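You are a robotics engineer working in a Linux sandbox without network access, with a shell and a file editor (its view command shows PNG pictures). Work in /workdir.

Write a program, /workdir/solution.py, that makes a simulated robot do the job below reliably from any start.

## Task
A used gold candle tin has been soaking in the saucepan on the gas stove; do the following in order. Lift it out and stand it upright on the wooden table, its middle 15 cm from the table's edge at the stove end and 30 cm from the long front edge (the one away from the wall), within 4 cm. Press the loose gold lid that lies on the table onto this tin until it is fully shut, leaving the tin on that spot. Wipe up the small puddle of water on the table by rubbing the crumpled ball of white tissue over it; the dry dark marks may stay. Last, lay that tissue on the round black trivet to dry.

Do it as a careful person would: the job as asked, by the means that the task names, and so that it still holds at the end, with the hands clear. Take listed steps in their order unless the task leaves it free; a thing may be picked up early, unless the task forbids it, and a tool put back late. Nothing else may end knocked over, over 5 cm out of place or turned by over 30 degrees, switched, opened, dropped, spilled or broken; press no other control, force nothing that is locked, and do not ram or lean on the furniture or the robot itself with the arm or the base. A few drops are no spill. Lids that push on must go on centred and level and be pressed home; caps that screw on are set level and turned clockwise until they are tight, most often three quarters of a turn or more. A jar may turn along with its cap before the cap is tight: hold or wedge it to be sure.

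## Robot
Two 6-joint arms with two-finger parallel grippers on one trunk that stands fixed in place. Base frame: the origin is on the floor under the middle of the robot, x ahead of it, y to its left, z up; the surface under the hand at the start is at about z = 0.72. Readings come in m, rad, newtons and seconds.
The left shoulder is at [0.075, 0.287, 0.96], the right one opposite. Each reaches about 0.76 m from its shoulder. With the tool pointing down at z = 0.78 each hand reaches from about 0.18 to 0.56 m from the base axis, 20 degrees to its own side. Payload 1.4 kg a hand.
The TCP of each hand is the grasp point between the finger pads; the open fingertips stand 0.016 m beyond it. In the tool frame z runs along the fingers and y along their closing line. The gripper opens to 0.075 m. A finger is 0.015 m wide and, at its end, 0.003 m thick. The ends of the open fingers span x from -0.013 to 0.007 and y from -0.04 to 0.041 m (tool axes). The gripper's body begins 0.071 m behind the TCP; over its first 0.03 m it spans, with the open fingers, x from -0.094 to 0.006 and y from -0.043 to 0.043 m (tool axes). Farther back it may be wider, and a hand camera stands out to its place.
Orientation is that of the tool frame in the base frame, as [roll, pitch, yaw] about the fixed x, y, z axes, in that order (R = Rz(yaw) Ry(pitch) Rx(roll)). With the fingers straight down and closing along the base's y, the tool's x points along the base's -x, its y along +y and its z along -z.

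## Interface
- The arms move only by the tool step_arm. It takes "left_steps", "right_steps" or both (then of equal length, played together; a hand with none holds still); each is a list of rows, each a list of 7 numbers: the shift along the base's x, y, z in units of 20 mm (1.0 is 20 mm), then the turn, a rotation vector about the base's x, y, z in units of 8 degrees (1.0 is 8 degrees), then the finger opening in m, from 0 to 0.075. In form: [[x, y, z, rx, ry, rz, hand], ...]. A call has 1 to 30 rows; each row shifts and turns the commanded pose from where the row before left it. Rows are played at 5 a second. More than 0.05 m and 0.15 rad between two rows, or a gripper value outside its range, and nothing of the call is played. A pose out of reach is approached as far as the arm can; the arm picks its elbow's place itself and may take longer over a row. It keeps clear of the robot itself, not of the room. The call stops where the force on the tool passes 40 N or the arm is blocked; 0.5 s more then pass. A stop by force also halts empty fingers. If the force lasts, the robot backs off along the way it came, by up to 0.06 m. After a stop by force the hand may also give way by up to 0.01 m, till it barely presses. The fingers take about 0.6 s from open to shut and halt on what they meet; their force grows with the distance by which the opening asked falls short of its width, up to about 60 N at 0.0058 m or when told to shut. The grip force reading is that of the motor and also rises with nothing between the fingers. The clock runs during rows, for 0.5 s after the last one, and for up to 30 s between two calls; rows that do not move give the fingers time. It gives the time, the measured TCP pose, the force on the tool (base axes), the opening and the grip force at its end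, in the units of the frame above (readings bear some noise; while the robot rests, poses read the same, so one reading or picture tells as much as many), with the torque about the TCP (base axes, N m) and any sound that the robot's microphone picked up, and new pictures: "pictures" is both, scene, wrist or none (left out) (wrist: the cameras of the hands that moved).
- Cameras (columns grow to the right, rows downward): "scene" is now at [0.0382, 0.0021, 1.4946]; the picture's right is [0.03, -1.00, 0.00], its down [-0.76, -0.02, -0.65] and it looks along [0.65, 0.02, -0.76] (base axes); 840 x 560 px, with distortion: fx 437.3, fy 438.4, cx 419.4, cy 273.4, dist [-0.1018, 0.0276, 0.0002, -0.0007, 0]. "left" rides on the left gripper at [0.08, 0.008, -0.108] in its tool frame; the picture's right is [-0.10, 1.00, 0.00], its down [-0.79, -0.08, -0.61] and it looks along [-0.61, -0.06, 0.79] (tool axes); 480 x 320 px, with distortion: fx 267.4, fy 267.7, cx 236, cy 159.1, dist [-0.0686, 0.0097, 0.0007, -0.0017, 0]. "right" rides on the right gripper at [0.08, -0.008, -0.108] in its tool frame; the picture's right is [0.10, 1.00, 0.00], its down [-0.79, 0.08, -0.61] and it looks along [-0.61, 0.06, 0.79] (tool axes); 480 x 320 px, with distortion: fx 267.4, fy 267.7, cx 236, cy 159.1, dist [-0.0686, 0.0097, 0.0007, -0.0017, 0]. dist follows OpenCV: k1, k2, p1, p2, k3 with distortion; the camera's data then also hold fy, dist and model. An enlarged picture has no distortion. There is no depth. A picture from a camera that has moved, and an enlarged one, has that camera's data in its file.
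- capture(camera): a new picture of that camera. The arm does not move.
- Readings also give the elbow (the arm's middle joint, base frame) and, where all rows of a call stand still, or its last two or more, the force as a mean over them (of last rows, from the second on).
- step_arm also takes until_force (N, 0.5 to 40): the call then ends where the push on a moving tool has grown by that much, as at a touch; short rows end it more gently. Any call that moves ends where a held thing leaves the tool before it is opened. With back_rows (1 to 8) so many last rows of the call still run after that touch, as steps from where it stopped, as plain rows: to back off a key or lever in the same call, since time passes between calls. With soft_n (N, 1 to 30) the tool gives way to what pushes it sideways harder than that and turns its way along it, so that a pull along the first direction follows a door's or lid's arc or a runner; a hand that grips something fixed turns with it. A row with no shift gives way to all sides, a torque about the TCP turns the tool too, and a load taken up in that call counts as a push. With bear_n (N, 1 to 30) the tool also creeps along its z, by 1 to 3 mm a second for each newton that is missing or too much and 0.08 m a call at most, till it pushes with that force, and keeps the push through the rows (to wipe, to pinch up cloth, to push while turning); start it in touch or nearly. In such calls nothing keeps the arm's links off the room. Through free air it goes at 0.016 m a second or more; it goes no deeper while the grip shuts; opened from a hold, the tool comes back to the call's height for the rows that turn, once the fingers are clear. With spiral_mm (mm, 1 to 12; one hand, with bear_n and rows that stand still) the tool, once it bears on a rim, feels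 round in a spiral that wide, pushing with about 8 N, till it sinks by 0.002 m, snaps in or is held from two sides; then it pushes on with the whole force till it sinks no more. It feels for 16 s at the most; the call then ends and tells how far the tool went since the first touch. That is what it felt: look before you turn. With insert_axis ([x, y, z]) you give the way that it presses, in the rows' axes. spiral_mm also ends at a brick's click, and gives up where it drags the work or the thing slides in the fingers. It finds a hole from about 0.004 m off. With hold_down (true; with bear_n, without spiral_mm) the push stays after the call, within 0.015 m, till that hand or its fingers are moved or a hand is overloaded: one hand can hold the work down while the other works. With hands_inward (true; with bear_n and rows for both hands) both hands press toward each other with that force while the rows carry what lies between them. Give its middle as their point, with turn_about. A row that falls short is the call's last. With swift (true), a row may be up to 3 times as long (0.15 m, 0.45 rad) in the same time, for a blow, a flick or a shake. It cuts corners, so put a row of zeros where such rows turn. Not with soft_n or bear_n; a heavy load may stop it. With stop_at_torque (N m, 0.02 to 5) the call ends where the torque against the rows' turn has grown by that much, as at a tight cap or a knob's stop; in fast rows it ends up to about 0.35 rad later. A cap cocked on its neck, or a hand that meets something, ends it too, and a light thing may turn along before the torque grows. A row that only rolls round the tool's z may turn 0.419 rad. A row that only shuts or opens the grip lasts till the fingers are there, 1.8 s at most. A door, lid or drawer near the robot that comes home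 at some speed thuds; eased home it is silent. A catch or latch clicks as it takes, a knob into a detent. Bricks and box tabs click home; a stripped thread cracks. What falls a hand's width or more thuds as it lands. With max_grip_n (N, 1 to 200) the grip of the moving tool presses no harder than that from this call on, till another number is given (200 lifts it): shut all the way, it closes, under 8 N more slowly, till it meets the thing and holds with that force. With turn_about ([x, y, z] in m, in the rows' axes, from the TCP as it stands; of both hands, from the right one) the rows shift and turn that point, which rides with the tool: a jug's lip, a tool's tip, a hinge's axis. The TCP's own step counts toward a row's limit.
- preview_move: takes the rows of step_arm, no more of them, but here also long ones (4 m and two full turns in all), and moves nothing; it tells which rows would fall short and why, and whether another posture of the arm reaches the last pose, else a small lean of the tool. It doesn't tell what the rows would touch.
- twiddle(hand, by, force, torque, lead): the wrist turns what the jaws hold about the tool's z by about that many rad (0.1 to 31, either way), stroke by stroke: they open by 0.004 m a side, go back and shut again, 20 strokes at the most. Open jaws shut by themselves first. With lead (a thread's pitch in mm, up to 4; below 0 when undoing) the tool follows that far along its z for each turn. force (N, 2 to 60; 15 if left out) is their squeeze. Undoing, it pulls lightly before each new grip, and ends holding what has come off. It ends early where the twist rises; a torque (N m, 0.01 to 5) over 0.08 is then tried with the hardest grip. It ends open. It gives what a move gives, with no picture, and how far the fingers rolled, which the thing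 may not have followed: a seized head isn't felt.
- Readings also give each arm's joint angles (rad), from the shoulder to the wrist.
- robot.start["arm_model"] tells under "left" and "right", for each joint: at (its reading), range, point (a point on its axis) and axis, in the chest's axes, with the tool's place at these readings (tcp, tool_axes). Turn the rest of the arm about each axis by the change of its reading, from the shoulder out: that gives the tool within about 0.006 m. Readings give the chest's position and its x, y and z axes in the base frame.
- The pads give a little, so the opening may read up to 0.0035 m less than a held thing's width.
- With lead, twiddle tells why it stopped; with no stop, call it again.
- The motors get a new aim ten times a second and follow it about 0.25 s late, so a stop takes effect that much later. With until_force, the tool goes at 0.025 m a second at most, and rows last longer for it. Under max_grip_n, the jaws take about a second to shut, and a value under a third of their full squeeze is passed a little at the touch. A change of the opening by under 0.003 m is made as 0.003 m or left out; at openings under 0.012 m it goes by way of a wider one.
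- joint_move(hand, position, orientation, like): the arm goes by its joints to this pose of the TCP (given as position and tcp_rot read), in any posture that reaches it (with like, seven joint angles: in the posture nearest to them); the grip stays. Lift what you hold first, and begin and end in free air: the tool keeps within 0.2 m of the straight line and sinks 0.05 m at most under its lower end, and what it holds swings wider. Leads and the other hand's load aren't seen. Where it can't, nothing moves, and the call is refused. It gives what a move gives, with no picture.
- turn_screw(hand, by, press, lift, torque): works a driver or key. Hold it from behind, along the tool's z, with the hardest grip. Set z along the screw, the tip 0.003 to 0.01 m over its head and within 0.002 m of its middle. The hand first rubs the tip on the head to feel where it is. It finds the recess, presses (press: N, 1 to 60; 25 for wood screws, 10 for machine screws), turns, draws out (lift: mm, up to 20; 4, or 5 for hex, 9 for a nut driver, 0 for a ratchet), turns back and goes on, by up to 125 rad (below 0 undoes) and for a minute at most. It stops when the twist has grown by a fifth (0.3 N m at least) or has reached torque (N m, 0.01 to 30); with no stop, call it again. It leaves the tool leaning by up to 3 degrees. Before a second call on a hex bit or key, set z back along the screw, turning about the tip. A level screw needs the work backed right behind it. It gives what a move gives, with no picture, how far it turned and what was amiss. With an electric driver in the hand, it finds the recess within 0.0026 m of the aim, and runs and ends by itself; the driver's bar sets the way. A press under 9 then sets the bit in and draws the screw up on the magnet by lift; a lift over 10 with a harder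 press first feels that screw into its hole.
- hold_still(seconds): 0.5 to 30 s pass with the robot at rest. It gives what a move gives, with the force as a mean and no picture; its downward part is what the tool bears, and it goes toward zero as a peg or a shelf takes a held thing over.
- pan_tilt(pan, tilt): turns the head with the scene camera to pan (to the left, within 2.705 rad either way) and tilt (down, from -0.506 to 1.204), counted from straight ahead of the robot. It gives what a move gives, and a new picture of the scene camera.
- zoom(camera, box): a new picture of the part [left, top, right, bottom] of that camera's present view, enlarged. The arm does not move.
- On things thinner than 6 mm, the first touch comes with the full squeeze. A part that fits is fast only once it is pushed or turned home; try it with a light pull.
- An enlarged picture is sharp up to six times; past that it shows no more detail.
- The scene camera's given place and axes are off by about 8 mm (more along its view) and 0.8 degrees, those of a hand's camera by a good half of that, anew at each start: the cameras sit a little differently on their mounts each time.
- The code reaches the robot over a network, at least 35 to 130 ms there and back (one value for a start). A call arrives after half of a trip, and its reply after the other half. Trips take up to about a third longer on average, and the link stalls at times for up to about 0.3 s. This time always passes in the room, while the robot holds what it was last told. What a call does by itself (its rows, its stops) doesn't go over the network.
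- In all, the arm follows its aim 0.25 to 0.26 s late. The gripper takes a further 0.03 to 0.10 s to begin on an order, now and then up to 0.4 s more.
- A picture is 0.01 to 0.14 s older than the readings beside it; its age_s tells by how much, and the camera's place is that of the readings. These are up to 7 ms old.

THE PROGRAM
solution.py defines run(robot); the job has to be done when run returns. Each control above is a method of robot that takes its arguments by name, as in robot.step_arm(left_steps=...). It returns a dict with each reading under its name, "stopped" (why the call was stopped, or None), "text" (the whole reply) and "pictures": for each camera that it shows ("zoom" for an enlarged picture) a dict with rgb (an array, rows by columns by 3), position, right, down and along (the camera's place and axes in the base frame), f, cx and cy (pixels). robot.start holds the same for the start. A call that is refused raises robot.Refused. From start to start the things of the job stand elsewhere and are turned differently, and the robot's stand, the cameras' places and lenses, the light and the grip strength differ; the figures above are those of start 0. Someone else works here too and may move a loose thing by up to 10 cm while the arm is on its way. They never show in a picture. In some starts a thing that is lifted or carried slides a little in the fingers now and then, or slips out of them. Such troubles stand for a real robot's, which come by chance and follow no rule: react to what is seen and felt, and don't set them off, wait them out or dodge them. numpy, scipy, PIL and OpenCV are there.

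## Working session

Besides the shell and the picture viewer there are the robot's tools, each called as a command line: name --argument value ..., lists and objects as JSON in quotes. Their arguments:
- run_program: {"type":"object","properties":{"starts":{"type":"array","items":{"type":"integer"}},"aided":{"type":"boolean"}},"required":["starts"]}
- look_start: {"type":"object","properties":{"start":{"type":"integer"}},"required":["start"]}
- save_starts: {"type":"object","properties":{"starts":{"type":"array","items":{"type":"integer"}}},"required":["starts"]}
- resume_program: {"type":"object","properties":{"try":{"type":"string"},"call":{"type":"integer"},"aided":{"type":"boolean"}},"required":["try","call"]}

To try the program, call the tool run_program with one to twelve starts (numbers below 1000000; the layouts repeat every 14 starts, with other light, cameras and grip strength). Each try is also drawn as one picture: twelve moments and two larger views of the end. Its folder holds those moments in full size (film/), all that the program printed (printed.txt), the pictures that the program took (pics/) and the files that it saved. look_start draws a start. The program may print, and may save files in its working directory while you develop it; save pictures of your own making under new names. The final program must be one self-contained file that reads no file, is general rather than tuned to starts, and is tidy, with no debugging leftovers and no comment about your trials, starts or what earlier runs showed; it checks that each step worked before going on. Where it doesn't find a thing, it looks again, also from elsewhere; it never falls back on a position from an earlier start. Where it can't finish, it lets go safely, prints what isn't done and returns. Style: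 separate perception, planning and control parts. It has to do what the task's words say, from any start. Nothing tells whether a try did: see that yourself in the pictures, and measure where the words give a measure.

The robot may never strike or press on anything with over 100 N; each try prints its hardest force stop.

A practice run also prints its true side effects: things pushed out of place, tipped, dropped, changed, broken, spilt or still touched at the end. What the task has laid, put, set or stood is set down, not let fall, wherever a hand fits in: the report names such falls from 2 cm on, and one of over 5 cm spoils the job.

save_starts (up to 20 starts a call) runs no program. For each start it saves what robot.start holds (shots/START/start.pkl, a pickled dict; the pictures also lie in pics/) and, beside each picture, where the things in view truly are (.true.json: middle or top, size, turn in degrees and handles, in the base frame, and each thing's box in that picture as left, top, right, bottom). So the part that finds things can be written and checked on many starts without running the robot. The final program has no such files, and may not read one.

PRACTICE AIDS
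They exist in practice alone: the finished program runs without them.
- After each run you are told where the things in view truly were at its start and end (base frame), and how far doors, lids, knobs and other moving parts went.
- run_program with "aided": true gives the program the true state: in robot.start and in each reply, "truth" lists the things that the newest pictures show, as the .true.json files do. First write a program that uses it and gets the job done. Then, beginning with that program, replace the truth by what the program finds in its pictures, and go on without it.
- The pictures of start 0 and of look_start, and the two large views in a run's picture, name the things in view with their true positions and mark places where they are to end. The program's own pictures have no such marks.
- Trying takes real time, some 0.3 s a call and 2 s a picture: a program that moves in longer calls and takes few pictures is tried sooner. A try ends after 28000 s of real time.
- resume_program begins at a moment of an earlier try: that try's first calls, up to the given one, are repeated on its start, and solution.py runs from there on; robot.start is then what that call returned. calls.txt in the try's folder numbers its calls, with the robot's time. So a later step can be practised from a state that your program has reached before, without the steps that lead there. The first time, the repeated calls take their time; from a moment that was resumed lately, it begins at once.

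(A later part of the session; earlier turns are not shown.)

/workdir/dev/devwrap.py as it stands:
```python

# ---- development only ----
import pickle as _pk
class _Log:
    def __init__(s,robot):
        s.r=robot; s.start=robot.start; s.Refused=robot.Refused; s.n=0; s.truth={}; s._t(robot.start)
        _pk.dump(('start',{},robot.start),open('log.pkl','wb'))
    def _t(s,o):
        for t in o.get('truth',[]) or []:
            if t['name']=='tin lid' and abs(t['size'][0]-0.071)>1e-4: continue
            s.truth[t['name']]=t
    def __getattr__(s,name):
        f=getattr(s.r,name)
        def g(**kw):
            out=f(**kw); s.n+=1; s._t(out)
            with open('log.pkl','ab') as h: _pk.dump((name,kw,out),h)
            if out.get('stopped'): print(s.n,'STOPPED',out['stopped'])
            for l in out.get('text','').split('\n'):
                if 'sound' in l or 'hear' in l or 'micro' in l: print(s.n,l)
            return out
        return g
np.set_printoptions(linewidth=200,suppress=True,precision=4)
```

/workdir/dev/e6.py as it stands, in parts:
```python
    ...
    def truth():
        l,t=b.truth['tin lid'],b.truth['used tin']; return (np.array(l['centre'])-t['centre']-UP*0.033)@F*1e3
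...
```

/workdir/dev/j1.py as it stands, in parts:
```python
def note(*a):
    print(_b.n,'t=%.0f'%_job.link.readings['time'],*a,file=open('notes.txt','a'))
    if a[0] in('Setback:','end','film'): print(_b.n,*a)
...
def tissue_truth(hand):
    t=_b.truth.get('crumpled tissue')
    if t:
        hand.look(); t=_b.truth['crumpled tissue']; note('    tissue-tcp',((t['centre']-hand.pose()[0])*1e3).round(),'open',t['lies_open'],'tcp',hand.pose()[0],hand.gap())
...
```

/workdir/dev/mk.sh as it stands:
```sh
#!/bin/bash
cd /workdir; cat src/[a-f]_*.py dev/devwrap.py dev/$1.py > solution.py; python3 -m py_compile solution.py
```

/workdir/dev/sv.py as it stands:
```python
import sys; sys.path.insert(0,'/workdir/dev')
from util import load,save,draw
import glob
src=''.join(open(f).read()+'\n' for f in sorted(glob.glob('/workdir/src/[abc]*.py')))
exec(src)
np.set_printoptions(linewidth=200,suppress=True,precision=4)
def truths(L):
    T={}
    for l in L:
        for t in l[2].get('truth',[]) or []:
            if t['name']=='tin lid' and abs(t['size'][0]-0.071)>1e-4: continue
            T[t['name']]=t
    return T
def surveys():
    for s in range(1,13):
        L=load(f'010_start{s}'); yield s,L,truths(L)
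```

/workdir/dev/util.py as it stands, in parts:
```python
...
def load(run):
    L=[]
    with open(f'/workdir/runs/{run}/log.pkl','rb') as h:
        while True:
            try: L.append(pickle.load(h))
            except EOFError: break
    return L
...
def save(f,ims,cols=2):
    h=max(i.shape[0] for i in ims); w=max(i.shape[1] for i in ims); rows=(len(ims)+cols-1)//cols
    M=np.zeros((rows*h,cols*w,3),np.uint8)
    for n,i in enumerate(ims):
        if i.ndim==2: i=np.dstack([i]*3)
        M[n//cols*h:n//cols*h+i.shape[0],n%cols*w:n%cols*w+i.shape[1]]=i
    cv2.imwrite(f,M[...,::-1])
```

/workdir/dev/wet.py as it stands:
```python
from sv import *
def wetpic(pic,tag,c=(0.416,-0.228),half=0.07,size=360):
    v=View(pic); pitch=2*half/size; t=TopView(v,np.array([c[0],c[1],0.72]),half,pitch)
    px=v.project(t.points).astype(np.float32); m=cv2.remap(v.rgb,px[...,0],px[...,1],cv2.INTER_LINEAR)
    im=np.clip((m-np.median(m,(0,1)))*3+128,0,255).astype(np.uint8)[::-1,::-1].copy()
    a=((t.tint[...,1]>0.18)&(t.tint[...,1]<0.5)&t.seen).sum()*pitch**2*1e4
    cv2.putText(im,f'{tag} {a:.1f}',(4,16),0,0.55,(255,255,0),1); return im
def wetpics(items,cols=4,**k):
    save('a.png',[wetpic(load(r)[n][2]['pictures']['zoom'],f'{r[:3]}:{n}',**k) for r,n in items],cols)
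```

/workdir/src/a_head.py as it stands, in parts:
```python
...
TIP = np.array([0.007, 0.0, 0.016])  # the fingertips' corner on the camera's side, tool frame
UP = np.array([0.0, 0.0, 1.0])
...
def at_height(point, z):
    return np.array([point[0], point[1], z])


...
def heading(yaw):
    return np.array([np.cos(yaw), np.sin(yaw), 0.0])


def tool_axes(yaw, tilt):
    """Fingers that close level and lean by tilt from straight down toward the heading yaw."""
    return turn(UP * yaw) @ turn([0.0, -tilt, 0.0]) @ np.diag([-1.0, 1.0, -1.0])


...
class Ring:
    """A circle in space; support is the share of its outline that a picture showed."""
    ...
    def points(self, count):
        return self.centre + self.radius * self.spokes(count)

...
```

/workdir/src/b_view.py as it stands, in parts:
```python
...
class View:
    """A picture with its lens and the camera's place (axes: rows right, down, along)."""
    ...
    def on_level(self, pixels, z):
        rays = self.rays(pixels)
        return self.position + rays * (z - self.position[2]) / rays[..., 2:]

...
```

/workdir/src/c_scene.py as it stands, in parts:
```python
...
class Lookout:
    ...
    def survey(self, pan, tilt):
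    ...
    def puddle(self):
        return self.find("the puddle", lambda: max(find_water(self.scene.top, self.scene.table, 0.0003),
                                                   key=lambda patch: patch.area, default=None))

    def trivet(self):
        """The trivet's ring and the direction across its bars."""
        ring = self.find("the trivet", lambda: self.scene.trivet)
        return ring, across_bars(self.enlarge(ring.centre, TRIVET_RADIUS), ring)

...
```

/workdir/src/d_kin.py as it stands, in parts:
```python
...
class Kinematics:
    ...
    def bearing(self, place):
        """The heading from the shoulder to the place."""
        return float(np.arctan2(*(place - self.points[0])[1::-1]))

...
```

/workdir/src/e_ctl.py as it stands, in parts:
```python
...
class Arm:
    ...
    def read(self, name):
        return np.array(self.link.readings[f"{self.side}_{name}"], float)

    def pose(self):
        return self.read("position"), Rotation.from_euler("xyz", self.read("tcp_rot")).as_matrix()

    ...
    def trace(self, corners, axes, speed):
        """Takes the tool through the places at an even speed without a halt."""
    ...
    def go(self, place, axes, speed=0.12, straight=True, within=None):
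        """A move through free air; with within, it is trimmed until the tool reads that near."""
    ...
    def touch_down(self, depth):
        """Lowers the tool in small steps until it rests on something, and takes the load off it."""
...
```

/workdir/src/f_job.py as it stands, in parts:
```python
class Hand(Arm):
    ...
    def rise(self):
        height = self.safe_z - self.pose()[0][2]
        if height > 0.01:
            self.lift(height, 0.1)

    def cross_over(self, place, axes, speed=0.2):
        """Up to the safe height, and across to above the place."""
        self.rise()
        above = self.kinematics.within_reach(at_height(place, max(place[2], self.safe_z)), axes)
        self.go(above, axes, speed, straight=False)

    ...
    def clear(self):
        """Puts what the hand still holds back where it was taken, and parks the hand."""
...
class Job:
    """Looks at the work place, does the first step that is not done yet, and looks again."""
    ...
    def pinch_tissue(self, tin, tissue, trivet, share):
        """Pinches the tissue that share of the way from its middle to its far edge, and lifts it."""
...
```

View /workdir/dev/a.png

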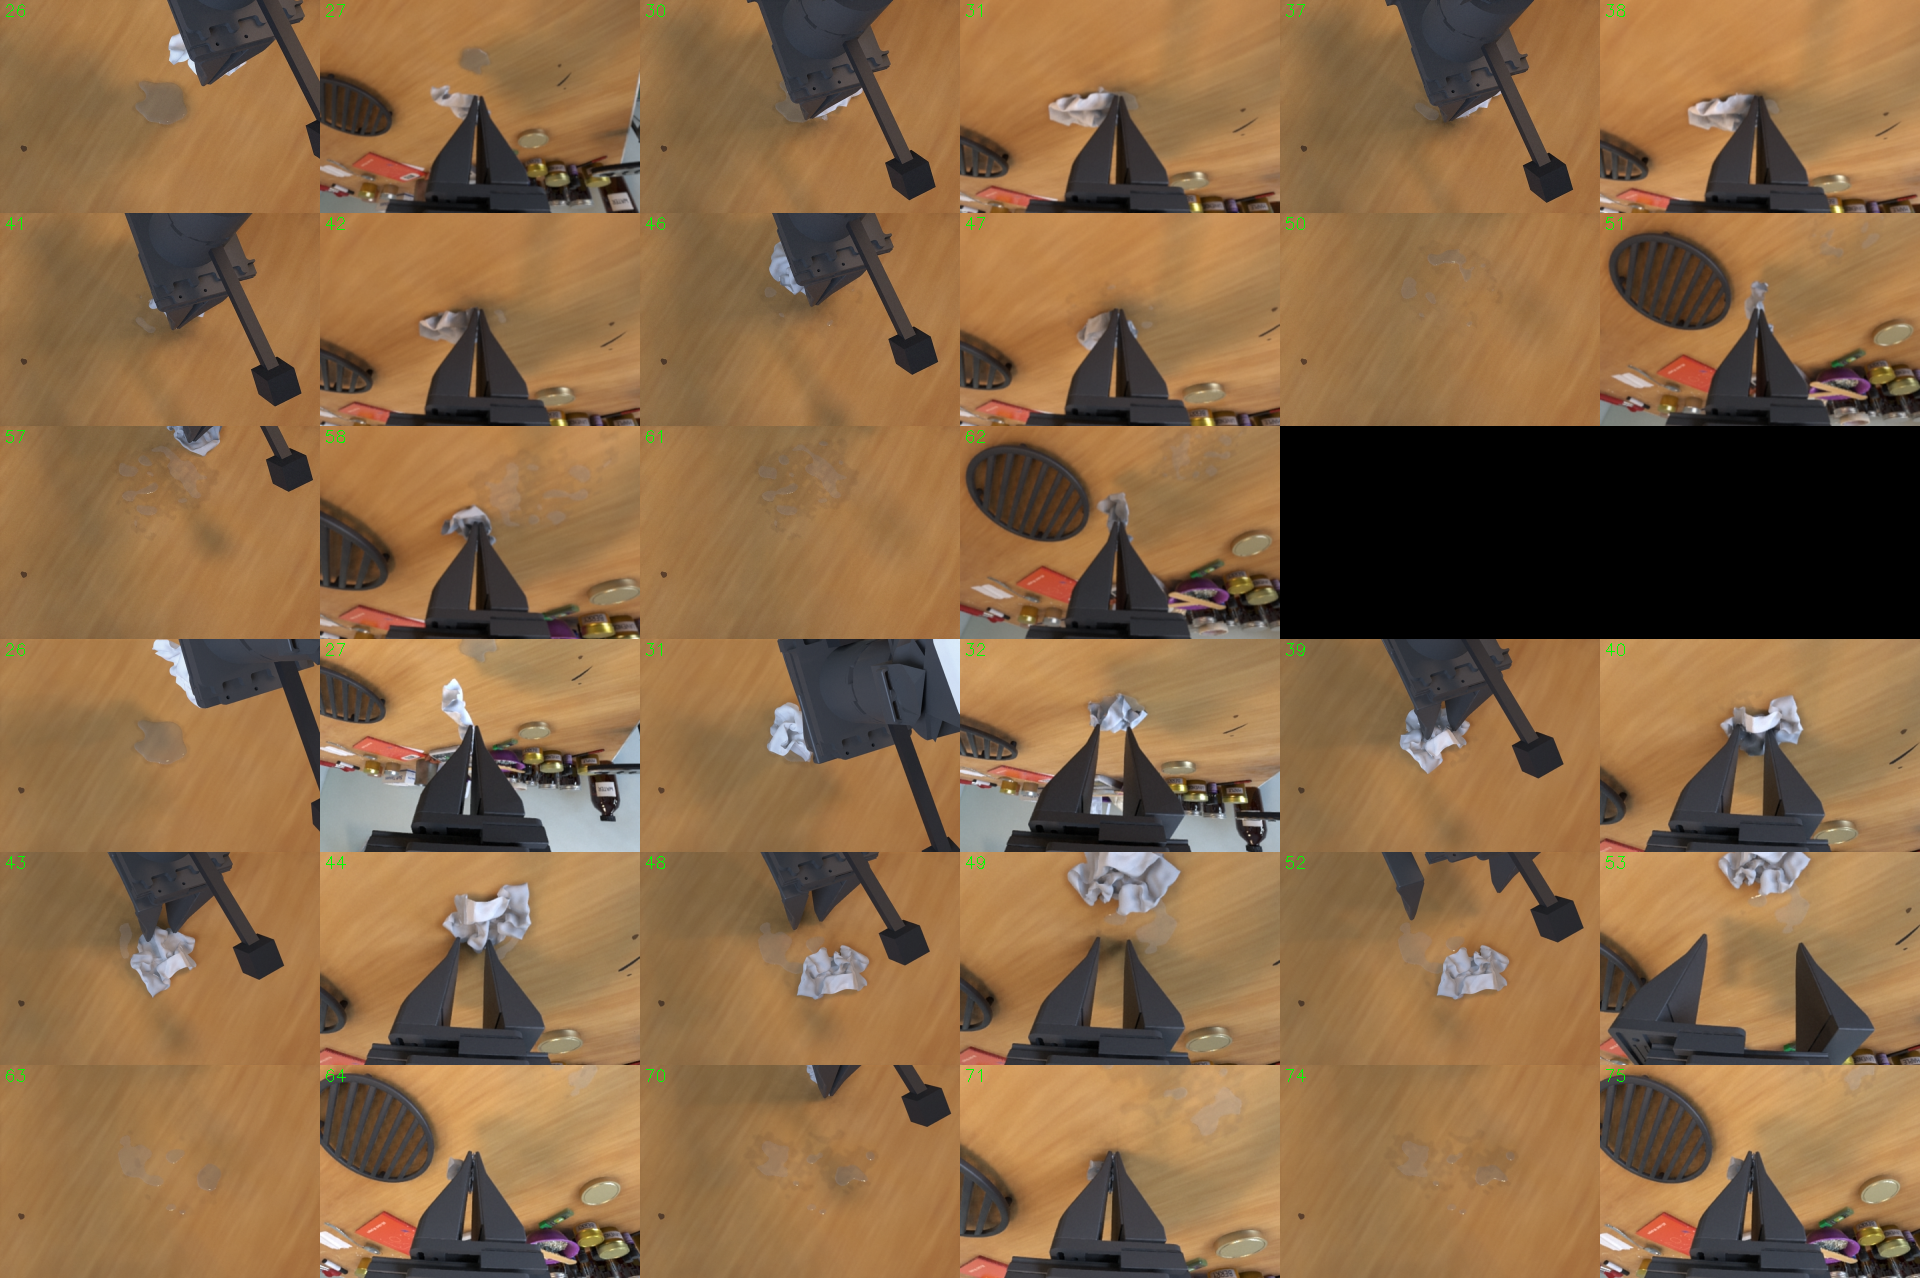

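```bash
cd /workdir/dev; python3 -c "
from wet import *
ims=[wetpic(load(r)[n][2]['pictures']['zoom'],f'{n}',c=c,half=0.08,size=600) for r,n,c in [('026_start32',26,(0.41,-0.228)),('026_start32',50,(0.41,-0.228)),('026_start32',61,(0.41,-0.228))]]
L=load('026_start32')
ims+=[cv2.resize(L[n][2]['pictures']['right']['rgb'][40:200,160:320],(600,600),interpolation=cv2.INTER_CUBIC) for n in (27,51,62)]
save('a.png',ims,3)
"
```

```text
(no output)
```

View /workdir/dev/a.png

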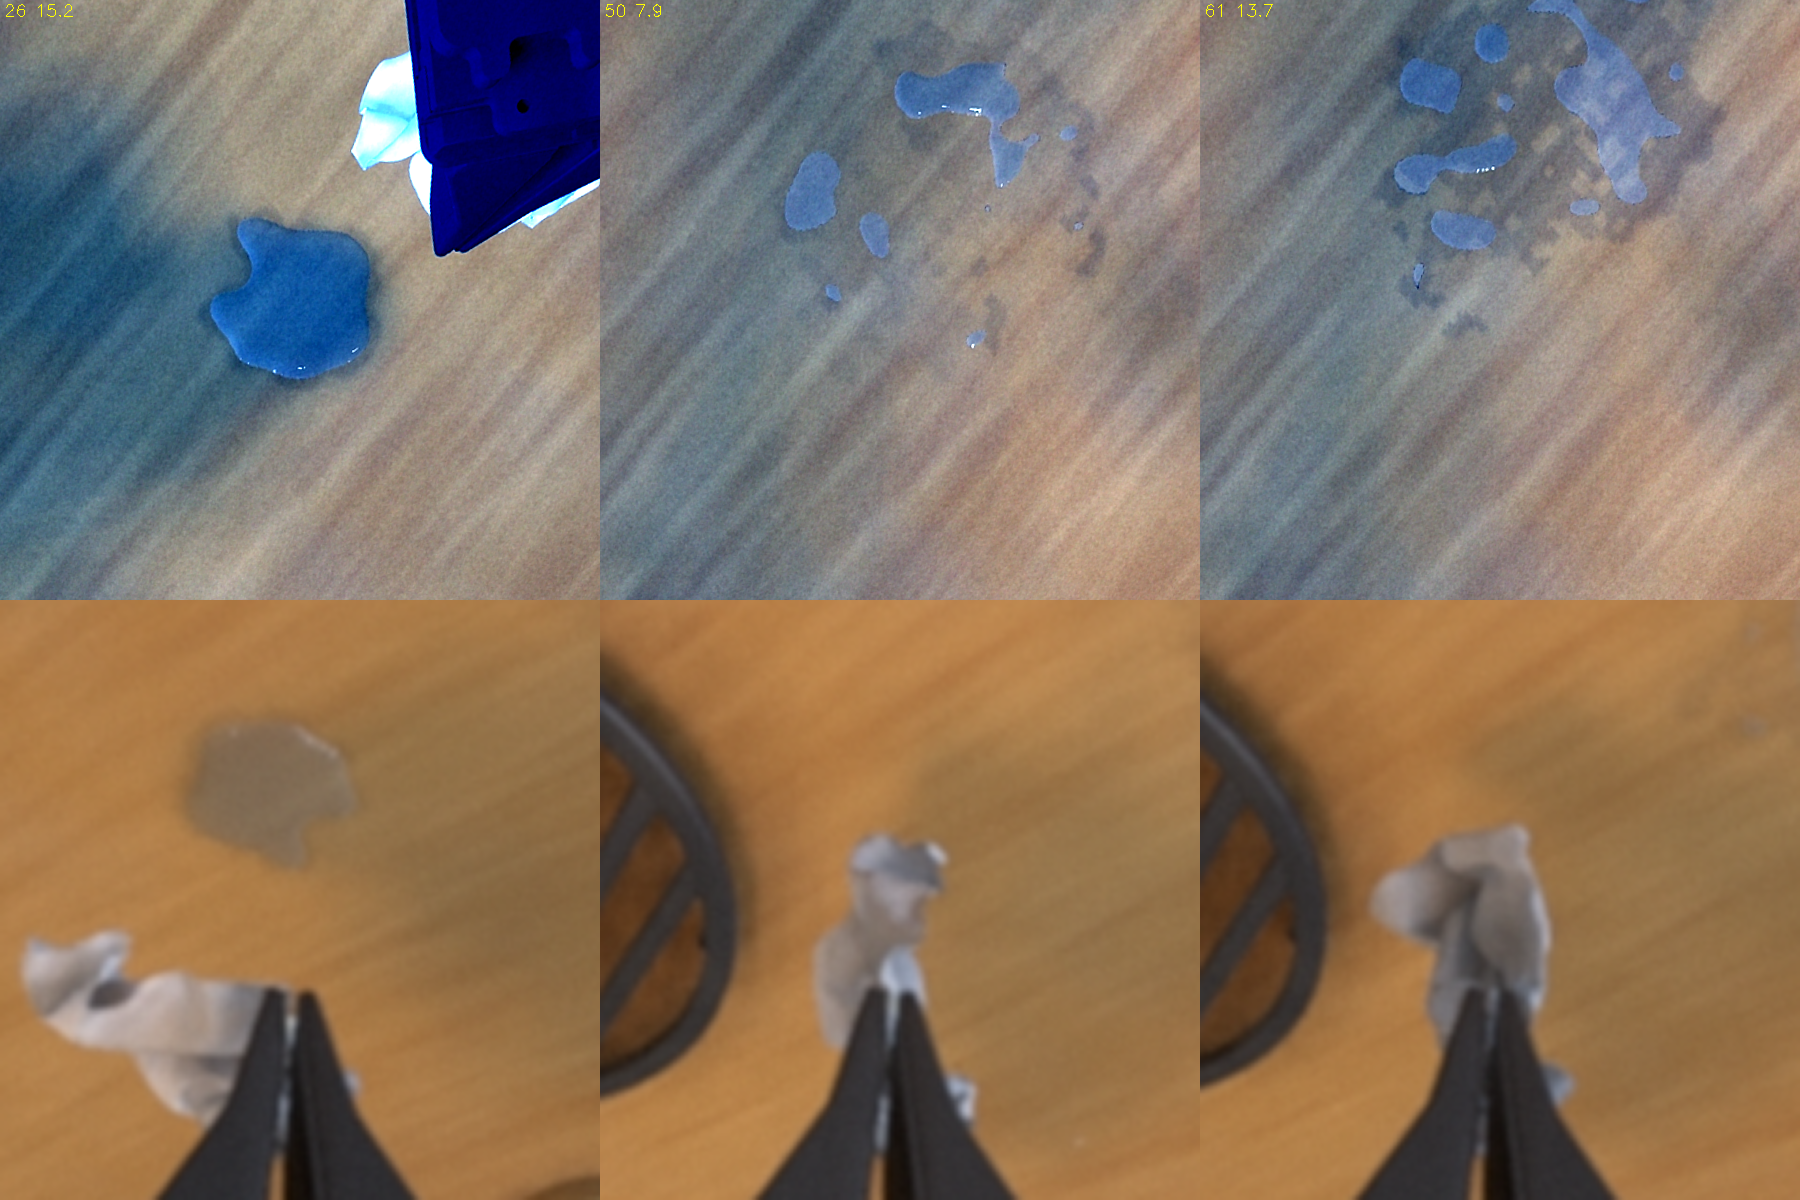

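```bash
cd /workdir && cat > dev/j3.py <<'E'
exec(open('/workdir/dev/j1.py').read())
import os
def run(robot):
    global _b,_job
    _b=_Log(robot); job=_job=Job(_b); start=int(os.getcwd().split('start')[-1])
    hand=job.right; job.left.clear(); hand.clear(); lo=job.lookout; lo.survey(*lo.HEAD_POSES[0]); r=np.radians
    tissue=lo.tissue(lo.scene.table.spot); water=lo.puddle(); trivet,across=lo.trivet()
    hand.offset=at_height(np.array(_b.truth['crumpled tissue']['centre'])-tissue.centre,-0.006)
    tin=Ring(lo.scene.table.spot+0.056*UP,UP,0.036)
    job.pinch_tissue(tin,tissue,trivet,-0.85)
    yaw=hand.kinematics.bearing(water.centre); H=heading(yaw); S=heading(yaw+np.pi/2); W=water.centre+hand.offset
    def film(tag):
        hand.rise(); hand.go(at_height(water.centre + 0.15 * heading(yaw - 1.25), hand.safe_z), hand.pose()[1]); f=lo.film(water.centre,0.09); note('film',tag,round(f.area*1e4,1)); tissue_truth(hand); return f
    def peek(): tissue_truth(hand); note('     rel', ((np.array(_b.truth['crumpled tissue']['centre'])-W)*1e3).round())
    axes=tool_axes(yaw,r(10)); T=axes@TIP
    hand.cross_over(W-0.05*H-T,axes,0.15); peek()
    hand.go(W-0.045*H-T+0.04*UP,axes,0.08); hand.go(W-0.04*H-T+0.008*UP,axes,0.03); hand.touch_down(0.03); z=hand.pose()[0][2]+0.002; peek()
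    def spiral(P,r0,r1,n,v):
        hand.trace([at_height(P-T+(r0+(r1-r0)*a/(2*n*np.pi))*heading(a),z) for a in np.arange(0,2*n*np.pi,np.pi/6)],axes,v); peek()
    if start==32:
        spiral(W-0.037*H,0.004,0.012,5,0.01); spiral(W-0.03*H,0.012,0.02,2,0.015)
    else:
        spiral(W-0.037*H,0.005,0.012,3,0.03); spiral(W-0.03*H,0.012,0.022,4,0.06)
    for k in range(4):
        f=film(k)
        if k==3 or f.area<0.3e-4: break
        pts=f.points[::10]; d=np.linalg.norm(pts[:,None]-pts,axis=-1)<0.02; P=pts[d[d.sum(1).argmax()]].mean(0)+hand.offset; note('  aim',((P-W)*1e3).round())
        hand.cross_over(P-T,axes); hand.go(at_height(P+0.01*H-T,z+0.055),axes); hand.go(at_height(P-0.03*H-T,z+0.003),axes,0.04); peek()
        spiral(P-0.03*H,0.004,0.014,3,0.015)
E
dev/mk.sh j3
```

```text
(no output)
```

run_program --starts '[32,18]' --aided true

```text
start 32: the program ran to its end; ended at 176 s after 80 calls; force stops 0; side effects: tissue wad is still touched; picture: runs/027_start32/film.png
truly, at the start (base frame, m): used tin middle [0.389, 0.233, 0.775], turned -45.0 degrees; table middle top [0.601, -0.177, 0.72], turned -45.0 degrees; crumpled tissue middle [0.658, -0.157, 0.729], its own corners [[0.613, -0.15, 0.726], [0.663, -0.19, 0.72], [0.699, -0.158, 0.72], [0.656, -0.124, 0.721]], 61% lying open; trivet top [0.6, -0.442, 0.738], turned -18.0 degrees; saucepan middle [0.431, 0.176, 0.785], turned -57.0 degrees; gas knob middle [0.272, 0.213, 0.644], turned to -0.0 degrees (shut 0.0, open -120.0); tin lid middle [0.58, -0.042, 0.726], turned -45.0 degrees
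truly, at the end (base frame, m): used tin middle [0.389, 0.233, 0.775], turned -45.0 degrees; table middle top [0.601, -0.177, 0.72], turned -45.0 degrees; crumpled tissue middle [0.507, -0.346, 0.811], its own corners [[0.492, -0.352, 0.838], [0.506, -0.347, 0.787], [0.525, -0.331, 0.792], [0.494, -0.33, 0.824]], 22% lying open; trivet top [0.6, -0.442, 0.738], turned -18.0 degrees; trivet middle [0.6, -0.442, 0.729], turned -18.0 degrees; tin lid middle [0.58, -0.042, 0.726], turned -45.0 degrees; saucepan middle [0.431, 0.176, 0.785], turned -57.0 degrees; lighter middle [0.69, -0.062, 0.726], turned -15.0 degrees; scale power button middle [0.842, -0.195, 0.744], slid to -0.0 (shut 0.0, open 0.001); scale light button middle [0.869, -0.216, 0.744], slid to -0.0 (shut 0.0, open 0.001); gas knob middle [0.272, 0.213, 0.644], turned to -0.0 degrees (shut 0.0, open -120.0); plastic bowl middle [0.78, -0.033, 0.742], turned -45.0 degrees
truly, parts that move: gas knob turns from 0 (shut) to -120 (open) degrees: -0 at the start, -0 to -0 on the way, -0 at the end; scale power button slides from 0 (shut) to 1 (open) mm: -0 at the start, -0 to -0 on the way, -0 at the end; scale light button slides from 0 (shut) to 1 (open) mm: -0 at the start, -0 to -0 on the way, -0 at the end
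46 film 0 8.0
57 film 1 7.8
68 film 2 4.5
79 film 3 5.4

start 18: the program ran to its end; ended at 146 s after 75 calls; force stops 0; side effects: tissue wad is still touched; picture: runs/027_start18/film.png
truly, at the start (base frame, m): used tin middle [0.389, 0.234, 0.775], turned -45.0 degrees; table middle top [0.601, -0.177, 0.72], turned -45.0 degrees; crumpled tissue middle [0.658, -0.156, 0.729], its own corners [[0.613, -0.15, 0.726], [0.663, -0.19, 0.72], [0.699, -0.158, 0.72], [0.656, -0.124, 0.721]], 61% lying open; trivet top [0.601, -0.442, 0.738], turned -17.0 degrees; saucepan middle [0.431, 0.176, 0.785], turned -57.0 degrees; gas knob middle [0.272, 0.213, 0.644], turned to -0.0 degrees (shut 0.0, open -120.0); tin lid middle [0.58, -0.042, 0.726], turned -45.0 degrees; pen cap middle [0.623, 0.198, 0.724], turned -108.0 degrees; bottle cap middle [0.691, 0.158, 0.772], turned -37.0 degrees; tin lid middle [0.677, 0.226, 0.769], turned -47.0 degrees; tin lid middle [0.704, 0.104, 0.769], turned -51.0 degrees; fineliner pen middle [0.66, 0.188, 0.724], turned -108.0 degrees; oil bottle middle [0.691, 0.158, 0.749], turned -37.0 degrees; candle tin middle [0.677, 0.226, 0.747], turned -47.0 degrees; tin lid middle [0.701, 0.036, 0.751], turned -43.0 degrees; bottle cap middle [0.716, 0.165, 0.772], turned 75.0 degrees
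truly, at the end (base frame, m): used tin middle [0.389, 0.234, 0.775], turned -45.0 degrees; table middle top [0.601, -0.177, 0.72], turned -45.0 degrees; crumpled tissue middle [0.5, -0.333, 0.803], its own corners [[0.496, -0.335, 0.84], [0.487, -0.354, 0.791], [0.508, -0.329, 0.778], [0.501, -0.312, 0.802]], 14% lying open; trivet top [0.601, -0.442, 0.738], turned -17.0 degrees; trivet middle [0.601, -0.442, 0.729], turned -17.0 degrees; tin lid middle [0.58, -0.042, 0.726], turned -45.0 degrees; lighter middle [0.69, -0.062, 0.726], turned -15.0 degrees; saucepan middle [0.431, 0.176, 0.785], turned -57.0 degrees; scale power button middle [0.842, -0.195, 0.744], slid to -0.0 (shut 0.0, open 0.001); scale tare button middle [0.855, -0.205, 0.744], slid to -0.0 (shut 0.0, open 0.001); scale light button middle [0.869, -0.216, 0.744], slid to -0.0 (shut 0.0, open 0.001); gas knob middle [0.272, 0.213, 0.644], turned to -0.0 degrees (shut 0.0, open -120.0); plastic bowl middle [0.78, -0.033, 0.742], turned -45.0 degrees; wooden stick middle [0.783, -0.025, 0.765], turned -103.0 degrees; tin lid middle [0.701, 0.036, 0.751], turned -43.0 degrees; wooden stick middle [0.835, -0.08, 0.765], turned -63.0 degrees
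truly, parts that move: gas knob turns from 0 (shut) to -120 (open) degrees: -0 at the start, -0 to -0 on the way, -0 at the end; scale power button slides from 0 (shut) to 1 (open) mm: -0 at the start, -0 to -0 on the way, -0 at the end; scale tare button slides from 0 (shut) to 1 (open) mm: -0 at the start, -0 to -0 on the way, -0 at the end; scale light button slides from 0 (shut) to 1 (open) mm: -0 at the start, -0 to -0 on the way, -0 at the end
41 film 0 15.6
52 film 1 13.2
63 film 2 10.0
74 film 3 8.1
```

```bash
cd /workdir; for s in 32 18; do echo == $s; cut -c1-110 runs/027_start$s/notes.txt | grep -v "tissue seen"; done; cd dev; cat > t4.py <<'E'
from wet import *
ims=[]
for r in sys.argv[1:]:
    L=load(r); ns=[int(l.split()[0]) for l in open(f'../runs/{r}/notes.txt') if ' film ' in l]
    ims+=[wetpic(L[n][2]['pictures']['zoom'],f'{r[-3:]} {n}',c=View(L[n][2]['pictures']['zoom']).on_level(View(L[n][2]['pictures']['zoom']).size/2,.72),half=0.08,size=450) for n in ns]
save('a.png',ims,4)
E
python3 t4.py 027_start32 027_start18
```

```text
== 32
8 t=15 plan [36.     13.7787] beyond -0.02704555339080568 offset [ 0.013  -0.0004 -0.006 ]
22 t=40   pinched [ 0.6333 -0.1588  0.7336] [ 6.3  0.9 -7.5] 0.0019
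25 t=45     tissue-tcp [ 27. -13. -25.] open 0.41 tcp [ 0.3784 -0.2355  0.8473] 0.0019
25 t=45      rel [-18. -22. 108.]
33 t=56     tissue-tcp [ 24. -18.  -7.] open 0.42 tcp [ 0.3891 -0.2323  0.7351] 0.0019
33 t=56      rel [-10. -24.  14.]
39 t=85     tissue-tcp [ 24. -15. -10.] open 0.37 tcp [ 0.4017 -0.2329  0.7382] 0.0019
39 t=85      rel [  3. -22.  14.]
43 t=100     tissue-tcp [ 27.  -5. -12.] open 0.35 tcp [ 0.4146 -0.2432  0.7397] 0.0019
43 t=100      rel [ 19. -22.  14.]
46 t=105 film 0 8.0
47 t=105     tissue-tcp [ 23.   2. -35.] open 0.24 tcp [ 0.4852 -0.3553  0.8467] 0.0019
47 t=105   aim [ 33. -29.  -0.]
51 t=111     tissue-tcp [ 32.   9. -14.] open 0.33 tcp [ 0.4302 -0.2604  0.741 ] 0.0019
51 t=111      rel [ 39. -25.  13.]
54 t=124     tissue-tcp [ 28.  12. -12.] open 0.3 tcp [ 0.4412 -0.2693  0.7381] 0.0019
54 t=124      rel [ 46. -31.  12.]
57 t=128 film 1 7.8
58 t=128     tissue-tcp [ 26.   8. -32.] open 0.26 tcp [ 0.485  -0.3546  0.8446] 0.0019
58 t=128   aim [ 51. -34.  -0.]
62 t=134     tissue-tcp [ 32.   9. -14.] open 0.31 tcp [ 0.4481 -0.2648  0.741 ] 0.0019
62 t=134      rel [ 57. -30.  13.]
65 t=147     tissue-tcp [ 27.  14. -12.] open 0.3 tcp [ 0.4592 -0.2744  0.7383] 0.0019
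65 t=147      rel [ 63. -34.  12.]
68 t=152 film 2 4.5
69 t=152     tissue-tcp [ 24.   8. -31.] open 0.24 tcp [ 0.4847 -0.3559  0.8444] 0.0019
69 t=152   aim [ 6. 13. -0.]
73 t=158     tissue-tcp [ 31.  10. -14.] open 0.3 tcp [ 0.4018 -0.2197  0.7409] 0.0019
73 t=158      rel [10. 16. 13.]
76 t=171     tissue-tcp [ 26.  16. -10.] open 0.29 tcp [ 0.4125 -0.2285  0.7362] 0.0019
76 t=171      rel [15. 13. 12.]
79 t=176 film 3 5.4
80 t=176     tissue-tcp [ 24.   8. -33.] open 0.23 tcp [ 0.484  -0.3552  0.8428] 0.0019
== 18
8 t=15 plan [36.     15.4233] beyond -0.0265136495704217 offset [ 0.0203 -0.0153 -0.006 ]
22 t=38   pinched [ 0.6314 -0.1653  0.7332] [ 2.2 -0.1 -7.9] 0.0016
25 t=44     tissue-tcp [ 20.  -3. -46.] open 0.2 tcp [ 0.3823 -0.2377  0.8466] 0.0016
25 t=44      rel [-25. -13.  87.]
33 t=54     tissue-tcp [19. -5. -5.] open 0.2 tcp [ 0.3926 -0.2367  0.7347] 0.0016
33 t=54      rel [-15. -14.  16.]
35 t=60     tissue-tcp [ 16. -10.  -7.] open 0.19 tcp [ 0.4058 -0.2438  0.7367] 0.0016
35 t=60      rel [ -5. -26.  16.]
38 t=69     tissue-tcp [18. -7. -7.] open 0.18 tcp [ 0.4203 -0.2479  0.7365] 0.0016
38 t=69      rel [ 11. -27.  16.]
41 t=74 film 0 15.6
42 t=74     tissue-tcp [ 10.   2. -42.] open 0.17 tcp [ 0.4857 -0.3387  0.8448] 0.0016
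42 t=74   aim [4. 6. 0.]
46 t=80     tissue-tcp [28.  1. -9.] open 0.26 tcp [ 0.4039 -0.23    0.7393] 0.0016
46 t=80      rel [ 5. -1. 16.]
49 t=93     tissue-tcp [ 26.   2. -10.] open 0.24 tcp [ 0.4172 -0.237   0.7375] 0.0016
49 t=93      rel [16. -7. 14.]
52 t=98 film 1 13.2
53 t=98     tissue-tcp [ 13.   3. -42.] open 0.15 tcp [ 0.4862 -0.3379  0.8444] 0.0016
53 t=98   aim [ 9. 11. -0.]
57 t=104     tissue-tcp [ 29.   7. -10.] open 0.25 tcp [ 0.4095 -0.2245  0.739 ] 0.0016
57 t=104      rel [11. 10. 15.]
60 t=117     tissue-tcp [ 26.   8. -11.] open 0.24 tcp [ 0.4229 -0.2306  0.738 ] 0.0016
60 t=117      rel [22.  5. 13.]
63 t=122 film 2 10.0
64 t=122     tissue-tcp [ 13.   5. -42.] open 0.14 tcp [ 0.4866 -0.3399  0.8454] 0.0016
64 t=122   aim [10. 19. -0.]
68 t=128     tissue-tcp [ 30.   9. -12.] open 0.24 tcp [ 0.4125 -0.2169  0.7402] 0.0016
68 t=128      rel [15. 20. 14.]
71 t=141     tissue-tcp [ 22.  12. -10.] open 0.23 tcp [ 0.4239 -0.2239  0.7357] 0.0016
71 t=141      rel [19. 16. 12.]
74 t=146 film 3 8.1
75 t=146     tissue-tcp [ 13.   5. -42.] open 0.14 tcp [ 0.487  -0.3384  0.8452] 0.0016
```

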